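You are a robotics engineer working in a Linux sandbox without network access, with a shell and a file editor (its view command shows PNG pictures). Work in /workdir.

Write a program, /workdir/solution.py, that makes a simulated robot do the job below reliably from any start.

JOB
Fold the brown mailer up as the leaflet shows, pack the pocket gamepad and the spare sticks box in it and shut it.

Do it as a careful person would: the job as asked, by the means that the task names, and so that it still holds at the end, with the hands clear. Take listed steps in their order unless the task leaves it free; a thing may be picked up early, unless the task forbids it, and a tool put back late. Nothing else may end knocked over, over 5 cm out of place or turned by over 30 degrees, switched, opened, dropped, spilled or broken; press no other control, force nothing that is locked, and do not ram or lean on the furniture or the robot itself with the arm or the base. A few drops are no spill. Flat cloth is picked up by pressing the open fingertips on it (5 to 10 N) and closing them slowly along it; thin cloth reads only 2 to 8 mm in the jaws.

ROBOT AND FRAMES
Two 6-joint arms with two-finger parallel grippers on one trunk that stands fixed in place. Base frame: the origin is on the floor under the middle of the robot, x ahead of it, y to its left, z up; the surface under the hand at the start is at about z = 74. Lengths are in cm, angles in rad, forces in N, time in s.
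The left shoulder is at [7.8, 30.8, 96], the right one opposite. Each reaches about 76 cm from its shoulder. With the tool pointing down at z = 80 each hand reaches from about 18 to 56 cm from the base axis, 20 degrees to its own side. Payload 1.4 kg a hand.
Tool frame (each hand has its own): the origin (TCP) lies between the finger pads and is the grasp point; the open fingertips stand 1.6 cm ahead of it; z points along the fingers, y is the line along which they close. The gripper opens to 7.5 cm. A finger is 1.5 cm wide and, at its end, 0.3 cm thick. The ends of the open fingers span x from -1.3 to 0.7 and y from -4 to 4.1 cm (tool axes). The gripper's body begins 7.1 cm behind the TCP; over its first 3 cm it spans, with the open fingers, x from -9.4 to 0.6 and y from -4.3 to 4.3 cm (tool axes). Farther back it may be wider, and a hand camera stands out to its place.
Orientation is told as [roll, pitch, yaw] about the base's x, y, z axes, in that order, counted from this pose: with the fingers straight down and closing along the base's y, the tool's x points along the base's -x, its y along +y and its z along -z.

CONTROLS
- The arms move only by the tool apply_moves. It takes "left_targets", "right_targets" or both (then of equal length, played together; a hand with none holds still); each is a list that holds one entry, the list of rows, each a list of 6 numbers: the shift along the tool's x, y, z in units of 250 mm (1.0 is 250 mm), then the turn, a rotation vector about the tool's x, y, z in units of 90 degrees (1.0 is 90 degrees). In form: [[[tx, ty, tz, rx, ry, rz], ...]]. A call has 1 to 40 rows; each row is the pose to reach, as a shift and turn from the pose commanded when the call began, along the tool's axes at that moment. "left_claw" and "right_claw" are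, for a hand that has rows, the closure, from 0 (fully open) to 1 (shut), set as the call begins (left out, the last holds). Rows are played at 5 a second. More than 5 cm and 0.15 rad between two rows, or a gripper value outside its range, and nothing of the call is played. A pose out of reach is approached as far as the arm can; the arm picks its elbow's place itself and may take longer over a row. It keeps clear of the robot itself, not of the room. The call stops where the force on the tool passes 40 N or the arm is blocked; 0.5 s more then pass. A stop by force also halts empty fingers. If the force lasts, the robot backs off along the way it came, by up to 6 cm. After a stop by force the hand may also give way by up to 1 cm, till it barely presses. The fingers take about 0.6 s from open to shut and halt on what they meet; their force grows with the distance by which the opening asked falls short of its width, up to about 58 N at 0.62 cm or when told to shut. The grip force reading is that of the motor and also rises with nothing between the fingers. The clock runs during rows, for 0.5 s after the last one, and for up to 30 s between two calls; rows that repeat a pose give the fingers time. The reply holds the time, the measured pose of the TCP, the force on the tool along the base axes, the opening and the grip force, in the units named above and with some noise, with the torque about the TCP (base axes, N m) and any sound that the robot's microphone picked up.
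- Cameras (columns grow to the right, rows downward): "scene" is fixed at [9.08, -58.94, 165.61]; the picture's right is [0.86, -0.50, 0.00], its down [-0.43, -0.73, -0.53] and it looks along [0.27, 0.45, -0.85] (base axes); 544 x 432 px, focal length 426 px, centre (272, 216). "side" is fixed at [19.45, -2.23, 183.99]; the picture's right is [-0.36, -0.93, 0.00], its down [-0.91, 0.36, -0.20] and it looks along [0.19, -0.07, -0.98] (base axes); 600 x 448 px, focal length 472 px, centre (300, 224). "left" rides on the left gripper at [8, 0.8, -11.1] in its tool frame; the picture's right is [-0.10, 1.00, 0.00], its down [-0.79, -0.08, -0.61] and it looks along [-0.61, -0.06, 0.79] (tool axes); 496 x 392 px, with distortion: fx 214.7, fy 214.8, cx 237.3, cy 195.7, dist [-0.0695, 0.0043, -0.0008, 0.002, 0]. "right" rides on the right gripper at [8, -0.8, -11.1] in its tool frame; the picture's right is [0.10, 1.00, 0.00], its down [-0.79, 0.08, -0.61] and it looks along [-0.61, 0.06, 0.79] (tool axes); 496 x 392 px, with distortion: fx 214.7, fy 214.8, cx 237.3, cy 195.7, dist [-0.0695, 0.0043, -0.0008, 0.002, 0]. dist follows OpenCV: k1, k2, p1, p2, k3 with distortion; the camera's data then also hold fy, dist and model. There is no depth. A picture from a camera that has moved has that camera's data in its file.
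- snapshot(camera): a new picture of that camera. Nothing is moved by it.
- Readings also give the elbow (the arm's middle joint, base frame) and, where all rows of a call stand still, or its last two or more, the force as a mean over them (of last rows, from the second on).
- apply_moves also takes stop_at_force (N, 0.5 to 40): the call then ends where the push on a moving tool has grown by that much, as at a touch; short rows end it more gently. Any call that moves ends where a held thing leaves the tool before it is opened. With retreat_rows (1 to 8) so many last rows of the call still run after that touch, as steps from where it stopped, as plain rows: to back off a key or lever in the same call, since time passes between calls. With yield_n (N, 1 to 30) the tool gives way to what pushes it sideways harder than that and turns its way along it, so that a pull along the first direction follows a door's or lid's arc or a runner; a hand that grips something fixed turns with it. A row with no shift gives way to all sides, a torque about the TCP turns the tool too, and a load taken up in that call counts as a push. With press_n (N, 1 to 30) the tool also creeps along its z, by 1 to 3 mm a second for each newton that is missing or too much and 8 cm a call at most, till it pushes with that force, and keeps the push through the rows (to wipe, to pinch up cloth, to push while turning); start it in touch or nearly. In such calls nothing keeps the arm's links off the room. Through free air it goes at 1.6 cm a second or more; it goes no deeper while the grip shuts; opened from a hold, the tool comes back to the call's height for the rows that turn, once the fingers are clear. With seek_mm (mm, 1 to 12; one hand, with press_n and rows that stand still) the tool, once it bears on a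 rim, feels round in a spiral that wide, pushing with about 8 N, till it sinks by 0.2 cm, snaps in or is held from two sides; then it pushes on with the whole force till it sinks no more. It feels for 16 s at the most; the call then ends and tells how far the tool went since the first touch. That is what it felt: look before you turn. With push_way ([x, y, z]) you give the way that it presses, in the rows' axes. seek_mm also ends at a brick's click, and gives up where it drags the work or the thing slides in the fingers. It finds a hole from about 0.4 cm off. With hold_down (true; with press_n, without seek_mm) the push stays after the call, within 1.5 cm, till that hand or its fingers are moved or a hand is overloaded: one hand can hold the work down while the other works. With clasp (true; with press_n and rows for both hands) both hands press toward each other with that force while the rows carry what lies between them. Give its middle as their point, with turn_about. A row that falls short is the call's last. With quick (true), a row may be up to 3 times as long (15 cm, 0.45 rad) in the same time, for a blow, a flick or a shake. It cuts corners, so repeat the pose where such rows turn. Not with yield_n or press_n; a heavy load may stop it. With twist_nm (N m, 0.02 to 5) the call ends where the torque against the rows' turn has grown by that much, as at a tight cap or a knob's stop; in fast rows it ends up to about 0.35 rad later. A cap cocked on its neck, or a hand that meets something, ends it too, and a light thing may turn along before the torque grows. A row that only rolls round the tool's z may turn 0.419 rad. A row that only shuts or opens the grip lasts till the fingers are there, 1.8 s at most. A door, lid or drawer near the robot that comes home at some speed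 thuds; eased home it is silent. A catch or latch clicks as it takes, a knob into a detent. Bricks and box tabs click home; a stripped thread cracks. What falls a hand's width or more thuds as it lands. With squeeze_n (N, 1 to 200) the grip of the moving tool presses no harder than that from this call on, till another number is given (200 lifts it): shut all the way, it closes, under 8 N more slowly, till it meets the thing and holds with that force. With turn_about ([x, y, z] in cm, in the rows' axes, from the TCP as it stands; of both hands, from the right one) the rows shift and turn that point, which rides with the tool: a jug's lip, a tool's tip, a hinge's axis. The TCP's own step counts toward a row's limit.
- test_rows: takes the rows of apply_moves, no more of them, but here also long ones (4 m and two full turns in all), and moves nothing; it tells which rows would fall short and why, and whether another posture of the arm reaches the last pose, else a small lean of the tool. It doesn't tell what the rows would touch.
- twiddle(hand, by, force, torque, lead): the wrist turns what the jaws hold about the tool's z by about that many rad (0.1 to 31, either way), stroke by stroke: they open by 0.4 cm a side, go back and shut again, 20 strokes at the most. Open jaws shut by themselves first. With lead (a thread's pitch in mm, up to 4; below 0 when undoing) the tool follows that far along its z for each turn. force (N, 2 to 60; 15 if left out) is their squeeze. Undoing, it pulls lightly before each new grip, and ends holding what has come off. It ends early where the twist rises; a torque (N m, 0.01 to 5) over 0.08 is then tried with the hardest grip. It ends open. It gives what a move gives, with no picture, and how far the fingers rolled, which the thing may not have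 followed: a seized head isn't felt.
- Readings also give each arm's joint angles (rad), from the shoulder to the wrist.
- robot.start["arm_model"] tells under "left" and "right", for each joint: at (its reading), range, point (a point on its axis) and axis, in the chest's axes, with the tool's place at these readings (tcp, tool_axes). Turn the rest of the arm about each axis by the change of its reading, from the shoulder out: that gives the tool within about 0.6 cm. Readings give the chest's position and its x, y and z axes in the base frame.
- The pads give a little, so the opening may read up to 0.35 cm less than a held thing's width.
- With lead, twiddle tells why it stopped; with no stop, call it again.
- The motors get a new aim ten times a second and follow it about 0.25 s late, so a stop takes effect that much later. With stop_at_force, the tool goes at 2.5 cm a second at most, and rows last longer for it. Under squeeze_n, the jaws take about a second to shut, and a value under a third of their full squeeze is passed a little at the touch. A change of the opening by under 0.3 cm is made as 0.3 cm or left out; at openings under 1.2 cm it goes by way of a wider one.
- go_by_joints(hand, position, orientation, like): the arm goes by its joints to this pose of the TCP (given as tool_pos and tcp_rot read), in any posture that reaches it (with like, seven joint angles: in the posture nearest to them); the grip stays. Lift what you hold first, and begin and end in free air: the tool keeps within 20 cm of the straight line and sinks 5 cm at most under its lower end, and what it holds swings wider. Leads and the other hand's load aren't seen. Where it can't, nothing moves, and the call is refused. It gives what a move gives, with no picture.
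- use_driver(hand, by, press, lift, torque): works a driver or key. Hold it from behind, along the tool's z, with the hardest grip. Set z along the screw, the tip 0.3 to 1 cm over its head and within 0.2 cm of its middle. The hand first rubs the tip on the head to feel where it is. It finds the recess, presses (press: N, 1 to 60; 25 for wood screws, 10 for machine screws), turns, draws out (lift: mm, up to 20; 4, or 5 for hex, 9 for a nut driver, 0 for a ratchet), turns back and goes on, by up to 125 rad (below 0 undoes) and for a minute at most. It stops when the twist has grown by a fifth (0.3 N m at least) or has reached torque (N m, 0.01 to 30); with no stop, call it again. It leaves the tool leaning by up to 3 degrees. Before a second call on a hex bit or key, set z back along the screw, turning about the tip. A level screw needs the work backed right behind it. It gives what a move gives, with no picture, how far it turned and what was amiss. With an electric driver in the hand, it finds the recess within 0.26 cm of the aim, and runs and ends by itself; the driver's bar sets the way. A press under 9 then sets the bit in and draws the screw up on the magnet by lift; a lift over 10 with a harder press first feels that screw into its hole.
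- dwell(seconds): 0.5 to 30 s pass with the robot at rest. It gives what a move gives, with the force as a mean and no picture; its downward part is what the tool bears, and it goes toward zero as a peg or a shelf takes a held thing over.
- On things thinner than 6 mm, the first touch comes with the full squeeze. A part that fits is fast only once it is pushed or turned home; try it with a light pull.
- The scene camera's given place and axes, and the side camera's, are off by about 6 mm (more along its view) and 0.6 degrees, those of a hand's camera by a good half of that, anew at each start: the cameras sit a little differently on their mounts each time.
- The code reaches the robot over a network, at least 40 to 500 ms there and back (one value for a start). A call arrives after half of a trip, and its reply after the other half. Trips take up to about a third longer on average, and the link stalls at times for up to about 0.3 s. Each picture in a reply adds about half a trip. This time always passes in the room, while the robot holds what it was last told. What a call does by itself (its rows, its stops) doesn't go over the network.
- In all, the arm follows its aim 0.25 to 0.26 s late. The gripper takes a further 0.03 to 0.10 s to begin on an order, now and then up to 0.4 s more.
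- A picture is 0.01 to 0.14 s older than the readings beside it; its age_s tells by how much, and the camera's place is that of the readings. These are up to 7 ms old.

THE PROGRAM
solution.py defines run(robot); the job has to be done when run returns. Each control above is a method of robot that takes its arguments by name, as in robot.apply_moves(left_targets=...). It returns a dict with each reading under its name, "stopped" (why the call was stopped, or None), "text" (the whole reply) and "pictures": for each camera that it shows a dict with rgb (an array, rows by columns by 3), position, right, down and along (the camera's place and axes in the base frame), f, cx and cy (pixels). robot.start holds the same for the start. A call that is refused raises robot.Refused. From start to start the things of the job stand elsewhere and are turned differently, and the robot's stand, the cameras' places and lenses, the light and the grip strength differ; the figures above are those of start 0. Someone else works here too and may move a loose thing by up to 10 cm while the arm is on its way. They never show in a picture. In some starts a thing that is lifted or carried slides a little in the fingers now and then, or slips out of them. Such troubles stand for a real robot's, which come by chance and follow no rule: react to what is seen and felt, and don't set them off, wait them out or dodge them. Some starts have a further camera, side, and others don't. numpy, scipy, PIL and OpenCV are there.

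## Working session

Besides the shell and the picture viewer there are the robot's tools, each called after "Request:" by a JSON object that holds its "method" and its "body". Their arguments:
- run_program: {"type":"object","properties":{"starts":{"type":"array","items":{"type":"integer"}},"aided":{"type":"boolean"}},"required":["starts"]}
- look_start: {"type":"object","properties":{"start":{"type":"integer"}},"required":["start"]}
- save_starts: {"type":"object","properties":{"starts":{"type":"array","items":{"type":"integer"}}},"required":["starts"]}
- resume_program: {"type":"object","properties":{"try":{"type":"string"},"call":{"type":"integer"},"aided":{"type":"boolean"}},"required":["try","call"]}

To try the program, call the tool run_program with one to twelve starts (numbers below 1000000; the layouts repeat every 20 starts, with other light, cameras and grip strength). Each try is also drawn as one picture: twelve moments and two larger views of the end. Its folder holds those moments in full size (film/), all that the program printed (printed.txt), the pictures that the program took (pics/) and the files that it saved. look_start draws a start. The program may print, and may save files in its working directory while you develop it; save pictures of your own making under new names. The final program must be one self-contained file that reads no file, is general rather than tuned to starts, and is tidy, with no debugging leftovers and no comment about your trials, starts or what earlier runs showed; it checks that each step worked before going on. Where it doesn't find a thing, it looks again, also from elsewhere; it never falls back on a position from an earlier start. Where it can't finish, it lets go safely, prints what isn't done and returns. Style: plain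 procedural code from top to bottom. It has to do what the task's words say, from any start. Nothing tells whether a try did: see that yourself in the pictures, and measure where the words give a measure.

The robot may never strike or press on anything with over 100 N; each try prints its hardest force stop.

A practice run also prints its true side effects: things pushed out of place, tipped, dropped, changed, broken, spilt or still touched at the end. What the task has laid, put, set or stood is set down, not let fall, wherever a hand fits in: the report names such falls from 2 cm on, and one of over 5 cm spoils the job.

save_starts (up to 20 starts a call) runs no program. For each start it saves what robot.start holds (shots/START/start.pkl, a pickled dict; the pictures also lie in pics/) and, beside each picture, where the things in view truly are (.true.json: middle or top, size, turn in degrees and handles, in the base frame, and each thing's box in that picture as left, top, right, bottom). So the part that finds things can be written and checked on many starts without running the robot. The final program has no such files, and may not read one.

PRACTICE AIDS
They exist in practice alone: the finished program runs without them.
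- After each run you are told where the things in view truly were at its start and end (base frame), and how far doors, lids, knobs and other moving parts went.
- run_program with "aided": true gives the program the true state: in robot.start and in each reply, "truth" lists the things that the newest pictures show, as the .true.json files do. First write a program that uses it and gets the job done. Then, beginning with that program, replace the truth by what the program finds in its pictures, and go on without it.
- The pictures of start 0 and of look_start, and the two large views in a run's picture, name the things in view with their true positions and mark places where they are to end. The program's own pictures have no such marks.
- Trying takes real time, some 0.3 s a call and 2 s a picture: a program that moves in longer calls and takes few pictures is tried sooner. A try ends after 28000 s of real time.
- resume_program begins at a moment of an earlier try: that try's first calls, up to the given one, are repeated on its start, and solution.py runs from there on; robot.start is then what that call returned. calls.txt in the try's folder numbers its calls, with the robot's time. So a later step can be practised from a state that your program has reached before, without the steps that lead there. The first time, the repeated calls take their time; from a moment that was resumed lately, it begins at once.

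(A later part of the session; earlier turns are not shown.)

```bash
cd /workdir && cat src/arm.py src/model.py
```

```text
"""Fold the brown mailer up, pack the pocket gamepad and the spare sticks box in it and shut it.

The parts, from top to bottom: moving the arms, the shape of the mailer, seeing with the hand cameras, the single steps, and
the job. Lengths are in cm, forces in N, and angles in degrees, but for those of the joints.
"""
import contextlib
import re
import numpy as np
import cv2
from scipy.spatial.transform import Rotation

HANDS = ("left", "right")
SIDE = {"left": 1, "right": -1}
DOWN = np.diag([-1.0, 1.0, -1.0])  # the tool's axes with the fingers straight down
TIP = np.array([0.0, 0.0, 1.6])  # the point between the fingertips, in the tool's frame
JOINTS = [0, 1, 3, 4, 5, 6]  # the readings of the joints that move
STIFFNESS = np.array([60.0, 62, 60, 10, 10, 9])  # of their motors, in N m per rad
TABLE = 74.0
S = {}  # all that is known about the robot and the work; see begin


class Failed(Exception):
    """A step went wrong, and may be tried again."""


class GiveUp(Exception):
    """The job can't be finished."""


# ---- Moving the arms ----

def expm(v):
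    return cv2.Rodrigues(np.asarray(v, float))[0]


def rotvec(R):
    return Rotation.from_matrix(R).as_rotvec()


def rot(axis, deg):
    return expm(np.eye(3)["xyz".index(axis)] * np.radians(deg))


def pose(p=(0, 0, 0), R=np.eye(3)):
    T = np.eye(4)
    T[:3, :3] = R
    T[:3, 3] = p
    return T


def inv(T):
    return pose(-T[:3, :3].T @ T[:3, 3], T[:3, :3].T)


def carry(T, pts):
    return np.asarray(pts, float) @ T[:3, :3].T + T[:3, 3]


def square(R):
    """The rotation nearest to a matrix."""
    u, _, vt = np.linalg.svd(R)
    return u @ vt


def fk(hand, q):
    """Tool pose, joint points and joint axes of the ideal arm."""
    m = S["arm"][hand]
    T = pose(S["chest"])
    pts, axes = [], []
    for k in range(6):
        p, a = m["point"][k], m["axis"][k]
        pts.append(T[:3, :3] @ p + T[:3, 3])
        axes.append(T[:3, :3] @ a)
        R = expm(a * (q[k] - m["at"][k]))
        T = T @ pose(p - R @ p, R)
    return T @ m["tool"], np.array(pts), np.array(axes)


def ik(hand, goal, q0=None, spare=0.0):
    """Joint angles of the ideal arm for a tool pose, and how far they miss it. spare is kept from each joint's ends. Where
    the pose can't be had, the fingertips get there and the hand leans otherwise, which up to 17 degrees is no miss."""
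    low, high = S["arm"][hand]["range"].T + np.radians(spare) * np.array([[1], [-1]])
    if q0 is None:
        w = carry(goal, [-4.4, 0, -16.6]) - S["chest"] - S["arm"][hand]["point"][0]
        q0 = [-SIDE[hand] * np.arctan2(w[1], w[0]), 0.6, 1.7, 0.5, 1.57, 0.0]
    q = np.clip(q0, low, high)
    for _ in range(60):
        T, pts, axes = fk(hand, q)
        tip = carry(T, TIP)
        e = np.r_[carry(goal, TIP) - tip, 4 * rotvec(goal[:3, :3] @ T[:3, :3].T)]
        J = np.vstack([np.cross(axes, tip - pts).T, 4 * axes.T])
        for _ in range(2):
            d = np.linalg.solve(J.T @ J + 0.3 * np.eye(6), J.T @ e)
            J[:, ((q <= low) & (d < 0)) | ((q >= high) & (d > 0))] = 0
        if np.abs(d).max() < 1e-4:
            break
        q = np.clip(q + d * min(1, 0.4 / np.abs(d).max()), low, high)
    return q, np.linalg.norm(e[:3]) + 3 * max(0, np.linalg.norm(e[3:]) - 1.2)


def weight_torques(hand, q):
    """What the arm's own weight puts on each joint, in N m."""
    T, p, a = fk(hand, q)
    places = np.array([p[0], (p[1] + p[2]) / 2, (p[2] + p[3]) / 2, (p[3] + p[4]) / 2, carry(T, [-4.4, 0, -15]), carry(T, [-3.5, 0, -9])])
    kg = np.array([0, 1.4, 1.0, 0.45, 0.4, 0.65])
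    levers = np.array([kg[j:] @ (places[j:] - p[j]) for j in range(6)]) / 100
    return np.sum(a * np.cross(levers, [0, 0, -9.81]), 1)


# An arm's errors: joint offsets, sag per N m, backlash (all in degrees), shift and turn of its foot, turn of its camera.
ERROR_MEAN = np.r_[np.zeros(6), 0, 0.05, 0.08, 0.5, 0.6, 0.1, 0.17, 0.06, 0.03, 0.01, 0.05, 0.02, 0, 0, 0, 0, -0.8, np.zeros(7)]
ERROR_SPREAD = np.r_[0.5, 0.6, 0.7, 3, 3, 3, 0.01, 0.05, 0.08, 0.12, 0.25, 0.1, [0.04] * 6, [2.0] * 3, [0.4] * 3, [0.4] * 3, [0.05] * 3]


def joint_errors(hand, q, lean, p):
    return np.radians(p[:6] + p[6:12] * weight_torques(hand, q) + p[12:18] * lean)


def foot_error(p):
    at = np.array([30.0, 0, 75])
    R = expm(np.radians(p[21:24]))
    return pose(at + p[18:21] - R @ at, R)


def true_pose(hand, q, lean=0.0, p=None):
    """Where the tool truly is at these joint readings; lean is the side of the backlash that each joint is on."""
    p = S["errors"][hand] if p is None else p
    return foot_error(p) @ fk(hand, q + joint_errors(hand, q, lean, p))[0]


def joints_for(hand, T, q0=None):
    """The joint readings at which the tool truly is at T."""
    p = S["errors"][hand]
    q, miss = ik(hand, inv(foot_error(p)) @ T, q0, np.array([3, 3, 22, 11, 7, 7]))
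    return q - joint_errors(hand, q, 0.0, p), miss


def joints(hand):
    return np.array(S["reply"][hand + "_joint angles"])[JOINTS]


def leaning(hand):
    """The side of its backlash that each joint is on, from -1 to 1."""
    return np.clip((joints(hand) - S["told"][hand]) / np.radians(0.2), -1, 1)


def where(hand):
    """The tool's true pose now. What bends the motors beyond their friction also bends the links."""
    q = joints(hand)
    bent = q - S["told"][hand]
    load = STIFFNESS * (bent - np.clip(bent, -S["drag"][hand], S["drag"][hand]))
    return true_pose(hand, q + np.radians(S["errors"][hand][6:12]) * load, leaning(hand))


def begin(robot):
    r = robot.start
    S.update(
        robot=robot, reply=r, chest=np.array(r["chest position"]),
        arm={}, errors={}, drag={},  # for each hand: the ideal arm, its errors, and how far friction holds each joint back
        goal={}, trim={}, adrift=set(),  # its last waypoint, the shift added to it, and whether it was stopped on its way
        aim={}, way={}, told={},  # the joint angles for that waypoint, the way they last turned, and what they were told
        mount={}, tint=dict.fromkeys(HANDS, (-0.42, 125.0)),  # its camera's pose on the tool, and how that shows the blue mat
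        box=np.zeros(3), place=None, angles=dict.fromkeys(PANELS, 0.0),  # the mailer's (x, y, yaw), where it belongs, its creases
        holder=None, held_by=None, taken=None,  # the hand that holds the mailer, the part that it holds, and what is being carried
        clicks=0, loaded=False)
    for h in HANDS:
        m = r["arm_model"][h]
        axes = np.array(m["axis"])[JOINTS]
        S["arm"][h] = dict(at=np.array(m["at"])[JOINTS], point=np.array(m["point"])[JOINTS], range=np.array(m["range"])[JOINTS],
                           axis=axes / np.linalg.norm(axes, axis=1)[:, None], tool=pose(m["tcp"], square(np.array(m["tool_axes"]).T)))
        S["errors"][h] = ERROR_MEAN.copy()
        S["drag"][h] = np.radians([0.22, 0.85, 0.55, 0.55, 0.42, 0.36])
        start_from_here(h)


def spot(tip, yaw=0, lean=(0, 0), push=(0, 0, 0), step=2.5, finger=0, side=1, frame=None):
    """A waypoint: the place of the fingertips, the hand's turn and its lean toward x and y (degrees), the force that it is to
    push with, and the cm a row on the way there. With finger, the place is that of a point so far along the tool's y. It is
    given in a frame (x, y, yaw) on the table, by default the mailer's; side -1 mirrors it."""
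    x, y, turn = S["box"] if frame is None else frame
    w = np.r_[tip, yaw, lean, push, step, finger] * [1, side, 1, side, 1, side, 1, side, 1, 1, side]
    for k in (0, 4, 6):
        w[k:k + 2] = rot("z", turn)[:2, :2] @ w[k:k + 2]
    return w + np.r_[x, y, TABLE, turn, np.zeros(7)]


def attitude(yaw, lean):
    return expm(np.radians([-lean[1], lean[0], 0])) @ rot("z", yaw) @ DOWN


def tool(w):
    """The tool's pose at a waypoint."""
    R = attitude(w[3], w[4:6])
    return pose(w[:3] - R @ (TIP + [0, w[10], 0]), R)


def turn_and_lean(R):
    tilt = np.cross([0, 0, 1], -R[:, 2])
    tilt *= np.arccos(np.clip(-R[2, 2], -1, 1)) / (np.linalg.norm(tilt) + 1e-9)
    return np.degrees(rotvec(expm(-tilt) @ R @ DOWN)[2]), np.degrees([tilt[1], -tilt[0]])


def start_from_here(hand):
    """After a stop the robot counts its rows from about where the hand is; only a jump makes that place exactly known again."""
    S["adrift"].add(hand)
    S["told"][hand] = S["aim"][hand] = joints(hand)
    S["way"][hand] = np.zeros(6)
    S["trim"][hand] = np.zeros(3)
    T = where(hand)
    yaw, lean = turn_and_lean(T[:3, :3])
    S["goal"][hand] = np.r_[carry(T, TIP), yaw, lean, 0, 0, 0, 2.5, 0]


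def jump(hand, w):
    """Go through free air to a waypoint, by the joints."""
    q, miss = joints_for(hand, tool(w))
    if miss > 0.3:
        raise Failed("the %s hand can't reach %s" % (hand, w[:3].round()))
    N = fk(hand, q)[0]
    S["reply"] = S["robot"].go_by_joints(
        hand=hand, position=N[:3, 3].tolist(), like=np.insert(q, 2, 0).tolist(),
        orientation=Rotation.from_matrix(N[:3, :3] @ DOWN).as_euler("xyz").tolist())
    S["adrift"].discard(hand)
    S["told"][hand] = S["aim"][hand] = q
    S["way"][hand] = np.zeros(6)
    S["trim"][hand] = np.zeros(3)
    S["goal"][hand] = w


def send(rows, claws, **options):
    """Play rows of joint angles, the same number for each hand. Tells why, if they were cut short."""
    rows = {h: [S["told"][h]] + list(qs) for h, qs in rows.items()}
    total = 0
    while total < len(next(iter(rows.values()))) - 1:
        steps = [inv(fk(h, qs[total])[0]) @ fk(h, qs[total + 1])[0] for h, qs in rows.items()]
        swing = max(np.abs(qs[total + 1] - qs[total]).max() for qs in rows.values())
        if swing > 0.2 or any(np.linalg.norm(D[:3, 3]) > 4.9 or np.linalg.norm(rotvec(D[:3, :3])) > 0.147 for D in steps):
            for qs in rows.values():
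                qs.insert(total + 1, (qs[total] + qs[total + 1]) / 2)
        else:
            total += 1
    for first in range(0, total, 40):
        args = dict(options)
        for h, qs in rows.items():
            back = inv(fk(h, qs[first])[0])
            steps = [back @ fk(h, q)[0] for q in qs[first + 1:first + 41]]
            args[h + "_targets"] = [[np.r_[D[:3, 3] / 25, rotvec(D[:3, :3]) / (np.pi / 2)].tolist() for D in steps]]
            if h in claws and first == 0:
                args[h + "_claw"] = float(claws[h])
        S["reply"] = S["robot"].apply_moves(**args)
        S["clicks"] += S["reply"]["text"].count("click")
        if S["reply"]["stopped"]:
            for h in HANDS:
                start_from_here(h)
            return S["reply"]["stopped"]
        short = re.search(r"out of reach.*?row (\d+).*", S["reply"]["text"])
        for h, qs in rows.items():
            k = first + int(short[1]) if short else min(first + 40, total)
            S["told"][h] = (qs[k - 1] + qs[k]) / 2 if short else qs[k]
        if short:
            return short[0]


def move(paths, claws={}, rest=0, again=2, **options):
    """Take each hand through its list of waypoints. The joints are soft, so each is told more than it should do: by what
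    the push will bend it, and by its friction. Card that slides off a finger stops a move, which then goes on again."""
    count = max(len(p) for p in paths.values())
    ways = {h: [S["goal"][h]] + list(p) + [p[-1]] * (count - len(p)) for h, p in paths.items()}
    rows = {h: [] for h in paths}
    aims, senses = dict(S["aim"]), dict(S["way"])
    for i in range(count):
        parts = 1
        for w in ways.values():
            d = w[i + 1] - w[i]
            parts = max(parts, np.linalg.norm(d[:3]) / w[i + 1][9], np.linalg.norm(d[3:6]) / 7.5, np.linalg.norm(d[6:9]) / 4)
        for h, w in ways.items():
            for t in np.linspace(0, 1, int(np.ceil(parts - 0.05)) + 1)[1:]:
                goal = w[i] + t * (w[i + 1] - w[i])
                q, miss = joints_for(h, pose(S["trim"][h]) @ tool(goal), aims[h])
                if miss > 2:
                    raise Failed("the %s hand can't reach %s" % (h, goal[:3].round()))
                T, points, axes = fk(h, q)
                torques = np.cross(axes, carry(T, TIP + [0, goal[10], 0]) - points) @ goal[6:9] / 100
                q = q + torques * (1 / STIFFNESS + np.radians(S["errors"][h][6:12]))
                aims[h], senses[h] = q, np.clip(senses[h] + (q - aims[h]) / np.radians(0.08), -1, 1)
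                q = q + senses[h] * (S["drag"][h] + np.radians(S["errors"][h][12:18]))
                rows[h].append(np.clip(q, *(S["arm"][h]["range"].T + [[0.01], [-0.01]])))
    goals = {**S["goal"], **{h: w[-1] for h, w in ways.items()}}
    S.update(aim=aims, way=senses, goal=dict(goals))
    why = send({h: qs + [qs[-1]] * rest for h, qs in rows.items()}, claws, **options)
    if why and again and "left the tool" in why:
        move({h: [w] for h, w in goals.items()}, claws, rest, again - 1, **options)
    elif why:
        raise Failed(why)


def tip_at(hand):
    """Where the point between the fingertips truly is, in the mailer's frame."""
    return carry(inv(flat_pose(*S["box"])) @ where(hand), TIP + [0, S["goal"][hand][10], 0])


def flat_pose(x, y, yaw):
    return pose([x, y, TABLE], rot("z", yaw))


def off_goal(hand):
    """How far the fingertips truly are from their waypoint."""
    return carry(where(hand), TIP + [0, S["goal"][hand][10], 0]) - S["goal"][hand][:3]


def trim(hand, axes=(1, 1, 1)):
    """Make up, from now on, for what the free hand falls short of its goal."""
    S["trim"][hand] = np.clip(S["trim"][hand] - off_goal(hand) * axes, -0.8, 0.8)


def claw(width):
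    return float(np.clip(1 - width / 7.5, 0, 1))


def opening(hand):
    return S["reply"][hand + "_opening"]


def dirs(deg):
    return np.cos(np.radians(deg)), np.sin(np.radians(deg))


# ---- The mailer and the things ----

# The mailer's own frame: origin under the middle of its floor, x toward the lid, y to the left, z up.
CARD = 0.3


def prism(outline, low, high):
    return np.array([(x, y, z) for x, y in outline for z in (low, high)])


def make_panels():
    """name: (parent, a point on the crease, the way out from the crease, outline in the flat blank). The floor and the back
    wall both turn about their crease on the table, as the blank may rest on either."""
    P = {"floor": ("table", (5.66, 0), (-1, 0), [(-5.66, -9.82), (5.66, -9.82), (5.66, 9.82), (-5.66, 9.82)])}
    for n, parent, e in (("front", "floor", -1), ("back", "table", 1)):
        P[n] = (parent, (5.66 * e, 0), (e, 0), [(5.66 * e, -9.5), (11.95 * e, -9.5), (11.95 * e, 9.5), (5.66 * e, 9.5)])
    P["lid"] = ("back", (11.95, 0), (1, 0), [(11.95, -8.67), (22.95, -8.67), (22.95, 8.67), (11.95, 8.67)])
    half = [(22.95, 8.2), (26.5, 8.2), (27.55, 7.92), (28.32, 7.15), (28.6, 6.1)]
    P["tuck"] = ("lid", (22.95, 0), (1, 0), half + [(x, -y) for x, y in half[::-1]])
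    for n, s in (("L", 1), ("R", -1)):
        for wall, e in (("front", -1), ("back", 1)):
            ear = [(6.0, 9.5), (6.0, 14.3), (6.4, 14.7), (10.1, 14.7), (11.5, 12.3), (11.7, 9.5)]
            P[wall + n] = (wall, (0, 9.5 * s), (0, s), [(x * e, y * s) for x, y in ear])
        for kind, parent, y0, y1, x0, x1 in (("outer", "floor", 9.82, 16.13, 5.8, 5.8), ("top", "outer" + n, 16.13, 16.8, 5.4, 5.35),
                                             ("inner", "top" + n, 16.8, 22.9, 5.35, 5.05)):
            P[kind + n] = (parent, (0, y0 * s), (0, s), [(-x0, y0 * s), (-x1, y1 * s), (x1, y1 * s), (x0, y0 * s)])
        wing = [(12.25, 8.67), (12.45, 9.6), (12.9, 10.6), (14.3, 12.25), (16.9, 14.1), (20.3, 14.1), (22.2, 8.67)]
        P["wing" + n] = ("lid", (0, 8.67 * s), (0, s), [(x, y * s) for x, y in wing])
    return P


PANELS = make_panels()
BLANK = [p[3] for p in PANELS.values()]


def frames(angles):
    """Where each panel of the flat blank goes with the creases at these angles (degrees)."""
    F = {"table": np.eye(4)}
    for n, (parent, at, out, _) in PANELS.items():
        R = expm(np.array([out[1], -out[0], 0.0]) * np.radians(angles.get(n, 0.0)))
        p = np.array([at[0], at[1], CARD / 2])
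        F[n] = F[parent] @ pose(p - R @ p, R)
    return F


def make_edges(gap=0.6):
    """Points along the flat blank's cut edges, each with the way out of the card there."""
    rows = []
    for n, (_, _, _, outline) in PANELS.items():
        pts = np.array(outline, float)
        lines = [(a, b, pts.mean(0), 1) for a, b in zip(pts[:-1], pts[1:])]
        if n == "floor":
            lines = [(np.array([1.9 * e, y * s]), np.array([4.05 * e, y * s]), np.array([3 * e, 9.17 * s]), -1)
                     for e in (1, -1) for s in (1, -1) for y in (8.93,)]
        elif n in ("back", "lid") or n[:3] == "top":
            lines = []
        elif n == "front":
            arc = [np.array([-11.95 + 1.1 * np.cos(a), 1.1 * np.sin(a)]) for a in np.radians([-75, -37, 0, 37, 75])]
            lines = [(np.array([-11.95, 1.3 * s]), np.array([-11.95, 9.4 * s]), pts.mean(0), 1) for s in (1, -1)]
            lines += [(a, b, np.array([-11.95, 0]), -1) for a, b in zip(arc[:-1], arc[1:])]
        elif n[:5] == "outer":
            lines = [lines[0], lines[2]]
        elif n[:5] == "inner":
            y = pts[1, 1]
            lines = [lines[0], lines[2]] + [(np.array([a, y]), np.array([b, y]), pts.mean(0), 1) for a, b in ((-5, -4.2), (-1.7, 1.7), (4.2, 5))]
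        for a, b, middle, sign in lines:
            count = max(1, int(round(np.linalg.norm(b - a) / gap)))
            out = np.array([b[1] - a[1], a[0] - b[0]]) / np.linalg.norm(b - a)
            out *= sign * np.sign(out @ (a - middle))
            rows += [[*(a + (b - a) * (i + 0.5) / count), *out] for i in range(count)]
    return np.array(rows)


EDGES = make_edges()
ROUND = [(3.5 + 2.5 * np.cos(a), 2.5 * np.sin(a)) for a in np.radians(range(-90, 91, 30))]
THINGS = {"gamepad": dict(outline=ROUND + [(-x, -y) for x, y in ROUND], width=5.0, height=1.7),
          "sticks box": dict(outline=[(3.5, 2.25), (-3.5, 2.25), (-3.5, -2.25), (3.5, -2.25)], width=4.5, height=2.0)}
LOAD = prism([(x, y) for x in (-2.5, 4.5) for y in (-7, 7)], 1.0, 4.3)  # where they lie in the mailer
```

```bash
cd /workdir && cat src/see.py
```

```text
# ---- Seeing ----

# Pictures are redrawn as those of an ideal camera with this focal length, centre and size.
FOCAL, CENTRE, SIZE = 215.0, np.array([280.0, 215.0]), (560, 430)
RAYS = np.dstack([(np.stack(np.meshgrid(*map(np.arange, SIZE)), -1) - CENTRE) / FOCAL, np.ones(SIZE[::-1])])
# Views from above cover this part of the table, in cells of half a centimetre.
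GRID = np.stack(np.meshgrid(np.arange(8, 80, 0.5), np.arange(-60, 60, 0.5), indexing="ij"), -1)


def project(pts):
    return FOCAL * pts[..., :2] / np.maximum(pts[..., 2:], 0.5) + CENTRE


def sample(image, uv):
    uv = uv.astype(np.float32)
    return cv2.remap(image, uv[..., 0], uv[..., 1], cv2.INTER_LINEAR)


def ramp(x, low, high):
    return np.clip((x - low) / (high - low), 0, 1)


def cover(solids):
    """The pixels that convex solids cover; their corners are given in the camera's frame."""
    mask = np.zeros(SIZE[::-1], np.uint8)
    corners = np.int32(16 * np.clip(project(np.vstack(solids)), -3000, 3000) + 0.5)
    for part in np.split(corners, np.cumsum([len(s) for s in solids[:-1]], dtype=int)):
        cv2.fillConvexPoly(mask, cv2.convexHull(part), 1, shift=4)
    return mask


def view_of(hand, pic, q, lean, width):
    """Straighten a hand camera's picture and tell its colours apart. warm is 0 on the blue mat and 1 on the brown card; grey
    things have 0.63 and the sticks box has -0.5. clear is what the gripper doesn't hide."""
    x, y = RAYS[..., 0], RAYS[..., 1]
    k1, k2, p1, p2, k3 = pic.get("dist", np.zeros(5))
    r2 = x * x + y * y
    gain = 1 + r2 * (k1 + r2 * (k2 + r2 * k3))
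    u = pic["f"] * (x * gain + 2 * p1 * x * y + p2 * (r2 + 2 * x * x)) + pic["cx"] - 0.5
    v = pic.get("fy", pic["f"]) * (y * gain + p1 * (r2 + 2 * y * y) + 2 * p2 * x * y) + pic["cy"] - 0.5
    rgb = cv2.remap(pic["rgb"], np.float32(u), np.float32(v), cv2.INTER_CUBIC, borderMode=cv2.BORDER_REPLICATE)
    S["mount"].setdefault(hand, inv(fk(hand, q)[0]) @ pose(pic["position"], square(np.array([pic["right"], pic["down"], pic["along"]]).T)))
    finger = np.array([(0.6, 0, 1.6), (-0.5, 0, 1.6), (0.6, 0.8, -1), (0.6, 2.7, -5), (0.6, 2.7, -7), (0.6, 0, -7), (-9, 0, -6), (-6, 0, -5)])
    body = [(x, y, z) for x in (-9, 0.6) for y in (-4.5, 4.5) for z in (-5.7, -12)]
    own = cover([carry(inv(S["mount"][hand]), p) for p in (body, finger + [0, width / 2, 0], finger * [1, -1, 1] - [0, width / 2, 0])])
    clear = (u > 0) & (v > 0) & (u < pic["rgb"].shape[1] - 1) & (v < pic["rgb"].shape[0] - 1) & (cv2.dilate(own, np.ones((7, 7))) == 0)
    r, g, b = cv2.split(cv2.GaussianBlur(np.float32(rgb), (0, 0), 0.7) + 8)
    full = np.where(r > 255, np.maximum(r, 0.9 * g * g / b), r)  # what red would read if it weren't overexposed
    warm = np.log(full / b)
    blue = (warm < -0.2) & (g > 60) & clear
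    if blue.sum() > 3000:
        S["tint"][hand] = np.median(warm[blue]), np.median(g[blue])
    return dict(hand=hand, q=q, lean=lean, rgb=rgb, red=r, clear=np.float32(clear),
                warm=np.float32((warm - S["tint"][hand][0]) / 0.92), bright=np.float32(g / S["tint"][hand][1]))


def photos(hands):
    """A picture from each of these hands, once they have come to rest."""
    S["reply"] = S["robot"].dwell(seconds=0.5)
    return [view_of(h, S["robot"].snapshot(camera=h)["pictures"][h], joints(h), leaning(h), opening(h)) for h in hands]


def eye(view):
    """Where the camera truly was."""
    return true_pose(view["hand"], view["q"], view["lean"]) @ S["mount"][view["hand"]]


def on_mat(view):
    """The pixels that look down on the mat."""
    camera = eye(view)
    rays = RAYS @ camera[:3, :3].T
    hits = camera[:2, 3] + rays[..., :2] * (TABLE - camera[2, 3]) / np.minimum(rays[..., 2:], -1e-3)
    return np.all((hits > GRID[S["mat"]].min(0) - 0.5) & (hits < GRID[S["mat"]].max(0) + 0.5), -1)


def evidence(view, name):
    """For each pixel, 1 where it shows a thing of this colour, -1 where it shows something else, and 0 where it can't tell."""
    warm = view["warm"]
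    grey = ramp(warm, 0.35, 0.5) * ramp(warm, 0.85, 0.75)
    known = view["clear"] * (1 - cv2.erode(grey * ramp(view["bright"], 0.7, 0.5), np.ones((3, 3))))
    if name == "card":
        core = cv2.erode(ramp(warm, 0.78, 0.88) * ramp(warm, 1.45, 1.3), np.ones((2, 2)))
        like = cv2.dilate(core, np.ones((6, 6)), anchor=(2, 2)) * ramp(warm, 0.3, 0.65)
    elif name == "mat":
        like = ramp(warm, 0.4, 0.2)
    elif name == "gamepad":
        like = cv2.dilate(cv2.erode(grey, np.ones((5, 5))), np.ones((7, 7))) * ramp(warm, 0.15, 0.45)
    else:
        like = cv2.morphologyEx(ramp(warm, -0.13, -0.3), cv2.MORPH_CLOSE, np.ones((7, 7)))
    if name in THINGS:
        known = known * on_mat(view)
    elif S["loaded"]:
        known = known * (1 - cover([carry(inv(eye(view)) @ flat_pose(*S["box"]), LOAD)]))
    return np.float32((2 * like - 1) * known)


def from_above(view, name, height):
    """A picture's evidence for a colour, laid on the level plane at this height. What is seen at a slant counts less."""
    camera = eye(view)
    rays = np.dstack([GRID, np.full(GRID.shape[:2], TABLE + height)]) - camera[:3, 3]
    steep = np.float32(ramp(-rays[..., 2] / np.linalg.norm(rays, axis=-1), 0.3, 0.5))
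    return steep * sample(evidence(view, name), project(rays @ camera[:3, :3]))


def footprint(outlines, place, grow=0.0, origin=GRID[0, 0], shape=GRID.shape[:2]):
    """The cells that these outlines cover when they lie at (x, y, yaw), widened by grow."""
    mask = np.zeros(shape, np.uint8)
    for outline in outlines:
        cells = 2 * (np.array(outline) @ rot("z", place[2])[:2, :2].T + place[:2] - origin)
        cv2.fillPoly(mask, [np.int32(np.round(16 * cells[:, ::-1]))], 1, shift=4)
    return widened(mask > 0, grow)


def distance_to(cells):
    return cv2.distanceTransform(np.uint8(~cells), cv2.DIST_L2, 5) / 2


def widened(cells, by):
    return distance_to(cells) <= by


def best_match(views, name, height, outlines, yaws, rim, allowed=True):
    """Where from above these outlines are best filled with a colour that is missing on a rim round them; and how well, up to 1."""
    layers = np.array([from_above(v, name, height) for v in views])
    n = int(2 * (np.linalg.norm(np.vstack(outlines), axis=1).max() + rim)) + 1
    padded = np.pad(layers.sum(0) / np.maximum(abs(layers).sum(0), 1), n)
    found = []
    for yaw in yaws:
        inner, outer = [footprint(outlines, np.array([0, 0, yaw]), grow, np.full(2, -n / 2), (2 * n + 1,) * 2) for grow in (0, rim)]
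        template = np.float32(inner / inner.sum() - (outer & ~inner) / (outer & ~inner).sum()) / 2
        _, score, _, (j, i) = cv2.minMaxLoc(cv2.matchTemplate(padded, template, cv2.TM_CCORR) * np.float32(allowed))
        found.append((score, *GRID[i, j], yaw))
    return np.array(max(found)[1:]), max(found)[0]


def silhouette_fit(views, name, solids, guess, steps, scans={}):
    """Change the numbers that solids takes till its outline agrees best with the pictures. scans gives for some of them
    values to try first. Also tells how much of the outline's seen area has the colour, less the rest: as a share and in pixels."""
    seen = [(inv(eye(v)), evidence(v, name)) for v in views]

    def tally(x, layer=lambda e: e):
        parts = solids(x)
        return sum(cv2.sumElems(cv2.copyTo(layer(e), cover([carry(back, p) for p in parts])))[0] for back, e in seen)

    def score(x):
        return tally(x) - 2 * np.sum(((x - guess) / steps) ** 2) ** 0.5

    x, best = guess, score(guess)
    for size in (1, 0.5, 0.25, 0.12, 0.06):
        for sweep in range(12):
            before = best
            for k, step in enumerate(np.diag(steps)):
                scan = scans.get(k, []) if sweep == 1 and size > 0.4 else []
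                for trial in [x + size * step, x - size * step] + [x + step * (value - x[k]) / steps[k] for value in scan]:
                    value = score(trial)
                    if value > best:
                        x, best = trial, value
            if best <= before and sweep > 0:
                break
    return x, tally(x) / max(tally(x, abs), 1), tally(x)


def find_thing(name, views, near=None, floor=0.0):
    """A thing's place (x, y, yaw) on the mat or near a place, or None."""
    outline, height = THINGS[name]["outline"], THINGS[name]["height"]
    allowed = S["table"] if near is None else np.linalg.norm(GRID - near[:2], axis=-1) < 14
    place, score = best_match(views, name, floor + 0.8 * height, [outline], range(0, 180, 10), 1.5, allowed)
    if score < (0.55 if near is None else 0.45):
        return None
    views = sorted(views, key=lambda v: -np.sum(from_above(v, name, floor + height)[footprint([outline], place)]))[:3]
    body = prism(outline, floor, floor + height)
    place, share, _ = silhouette_fit(views, name, lambda x: [carry(flat_pose(*x), body)], place, np.array([0.6, 0.6, 6]))
    return place if share > 0.5 else None


def find_mailer(views, names):
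    """Fit the mailer's place and the angles of these creases. Tells how well that agrees with the pictures, up to 1."""
    slabs = {n: prism(p[3], 0, CARD) for n, p in PANELS.items()}

    def solids(x):
        F, B = frames({**S["angles"], **dict(zip(names, np.clip(x[3:], least, most)))}), flat_pose(*x[:3])
        return [carry(B @ F[n], slab) for n, slab in slabs.items()]

    least = [-40 if n == "lid" else 0 for n in names]
    most = [{"oute": 90, "wing": 125}.get(n[:4], 100) for n in names]
    guess = np.r_[S["box"], [S["angles"][n] for n in names]]
    scans = {3 + k: range(low, 105, 10) for k, low in enumerate(least)}
    steps = np.r_[1, 1, 3, [8] * len(names)]
    x, share, area = silhouette_fit(views, "card", solids, guess, steps, scans)
    if share < 0.85 or np.any(abs(x - guess)[:3] > (4, 4, 10)):  # it has been moved, so try all round
        shifts = [np.r_[dx, dy, turn, [0] * len(names)] for dx in (-5, 5) for dy in (-5, 5) for turn in (-15, 15)]
        fits = [silhouette_fit(views, "card", solids, guess + shift, steps, scans) for shift in shifts]
        x, share, area = max([(x, share, 1.02 * area)] + fits, key=lambda fit: fit[2])
    S["box"] = x[:3]
    S["angles"].update(zip(names, np.clip(x[3:], least, most)))
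    S["angles"].update(back=S["angles"]["back"] + S["angles"]["floor"], floor=0.0)  # the next push lays the floor down
    return share


def map_table(views):
    """Note where the mat is free or lies under the flat blank, how far it spreads, and where on it no big thing stands."""
    mat = np.max([from_above(v, "mat", 0) for v in views], 0) > 0.5
    free = widened(~widened(~mat, 1), 1) | footprint(BLANK, S["box"], 1)
    labels = cv2.connectedComponents(np.uint8(free))[1]
    S["free"] = labels == np.bincount(labels[free]).argmax()
    S["mat"] = np.outer(np.maximum.accumulate(S["free"].sum(1) > 100), S["free"].sum(0) > 20)
    S["table"] = S["mat"] & ~widened(~widened(S["free"] | ~S["mat"], 7.5), 8.5)


def flat_fit(view, seen, reaches=(35, 30, 25, 18, 12, 8, 5, 3, 2, 2, 2)):
    """Draw the flat blank's pose in the camera's frame onto its edges in the picture. Also tells how many edge points agree."""
    warm = ramp(view["warm"], 0.6, 0.85) * ramp(view["red"], 53, 83) * cv2.erode(view["clear"], np.ones((5, 5)))
    blue = ramp(view["warm"], 0.35, 0.12)
    P = np.c_[EDGES[:, :2], np.full(len(EDGES), CARD)]
    N = np.c_[EDGES[:, 2:], np.zeros(len(EDGES))]
    rows = np.arange(len(EDGES))
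    for reach in reaches:
        Q = carry(seen, P)
        uv = project(Q)
        t = project(carry(seen, P + 0.1 * np.cross(N, [0, 0, 1]))) - uv
        n = np.c_[t[:, 1], -t[:, 0]] / (np.linalg.norm(t, axis=1)[:, None] + 1e-9)
        n *= np.sign(np.sum(n * (project(carry(seen, P + 0.1 * N)) - uv), 1))[:, None]
        d = np.arange(-reach - 4, reach + 4.01, 0.5)
        line = uv[:, None] + d[None, :, None] * n[:, None]
        r, w, b = [sample(np.float32(layer), line) for layer in (view["red"], warm, blue)]
        g = (r[:, 7:-9] - r[:, 9:-7]) / (r[:, 4:-12] + 12) * w[:, 3:-13]
        if reach > 4:
            g = g * np.maximum(b[:, 16:], b[:, 12:-4])
        d = d[8:-8]
        k = np.clip(np.argmax(g * np.exp(-0.5 * (d / reach) ** 2), 1), 1, len(d) - 2)
        before, peak, after = g[rows, k - 1], g[rows, k], g[rows, k + 1]
        off = d[k] + 0.25 * np.clip((before - after) / np.minimum(before - 2 * peak + after, -1e-6), -2, 2)
        ok = (peak > 0.06) & (Q[:, 2] > 3)
        J = np.stack([np.sum((project(Q + 1e-3 * dq) - uv) * n, 1) / 1e-3 for dq in [*np.eye(3), *(np.cross(a, Q) for a in np.eye(3))]], 1)
        x = np.zeros(6)
        for _ in range(6):
            weight = ok / (1 + ((off - J @ x) / max(0.5, reach / 4)) ** 2)
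            x = np.linalg.solve(J.T @ (weight[:, None] * J) + np.diag([1, 1, 1, 100, 100, 100]) * reach ** 2 / 4, J.T @ (weight * off))
        seen = pose(x[:3], expm(x[3:])) @ seen
    return seen, np.sum(ok & (np.abs(off - J @ x) < 1))


def tip_pixel(gray, guess):
    """Where the end of a dark finger shows, near a guess."""
    x0, y0 = np.int32(guess) - 16
    g = cv2.resize(np.float32(gray[y0:y0 + 36, x0:x0 + 32]), None, fx=6, fy=6, interpolation=cv2.INTER_CUBIC)
    dark, bright = np.percentile(g, 3), np.median(g[:24])
    _, labels, stats, _ = cv2.connectedComponentsWithStats(np.uint8(g < (dark + bright) / 2))
    ys, xs = np.nonzero(labels == 1 + np.argmax(stats[1:, 4]))
    return np.array([x0 + (xs[ys <= ys.min() + 6].mean() + 0.5) / 6, y0 + ys.min() / 6]) - 0.5


def camera_mount(hand, views):
    """The camera's pose on the tool, from where the open fingertips show in its pictures."""
    M = S["mount"][hand]
    gray = np.max([v["rgb"].max(-1) for v in views if v["hand"] == hand], 0)
    A, b = np.zeros((3, 3)), np.zeros(3)
    for tip in ([0.58, 3.93, 1.6], [0.58, -3.93, 1.6]):
        d = M[:3, :3] @ np.r_[(tip_pixel(gray, project(carry(inv(M), tip))) - CENTRE) / FOCAL, 1]
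        across = np.eye(3) - np.outer(d, d) / (d @ d)
        A, b = A + across, b + across @ tip
    return pose(np.linalg.solve(A, b), M[:3, :3])


def fit_arms(views, box):
    """Fit both arms' errors and the blank's place to what the hand cameras saw of the flat blank. Gives each view's misfit."""
    mounts = {h: camera_mount(h, views) for h in HANDS}
    ahead = {h: ik(h, pose((42, 30 * SIDE[h], 88), DOWN))[0] for h in HANDS}
    n = len(ERROR_MEAN)

    def unpack(z):
        errors = {h: ERROR_MEAN + ERROR_SPREAD * z[k * n:k * n + n] for k, h in enumerate(HANDS)}
        return errors, {h: mounts[h] @ pose(p[27:30], expm(np.radians(p[24:27]))) for h, p in errors.items()}, box + z[-3:]

    def misfit(z):
        errors, mount, place = unpack(z)
        out = []
        for v in views:
            h = v["hand"]
            D = inv(true_pose(h, v["q"], v["lean"], errors[h])) @ flat_pose(*place) @ inv(v["seen"]) @ inv(mount[h])
            out.append(np.r_[(carry(D, TIP) - TIP) / 0.06, np.degrees(rotvec(D[:3, :3])) / 0.13] * v["weight"])
        for h, q in ahead.items():  # straight ahead of its shoulder a hand is about where it reads
            out.append((true_pose(h, q, 0.0, errors[h]) - fk(h, q)[0])[:3, 3] / [0.3, 0.2, 0.15])
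        return np.concatenate(out)

    z = np.zeros(2 * n + 3)
    prior = np.diag(np.r_[np.ones(2 * n), [0.01] * 3])
    for _ in range(3):
        e = misfit(z)
        J = np.stack([(misfit(z + 0.01 * d) - e) / 0.01 for d in np.eye(len(z))], 1)
        z = z - np.linalg.solve(J.T @ J + prior, J.T @ e + prior @ z)
    S["errors"], S["mount"], S["box"] = unpack(z)
    return np.sqrt(np.mean(misfit(z)[:-6].reshape(-1, 6) ** 2, 1))
```

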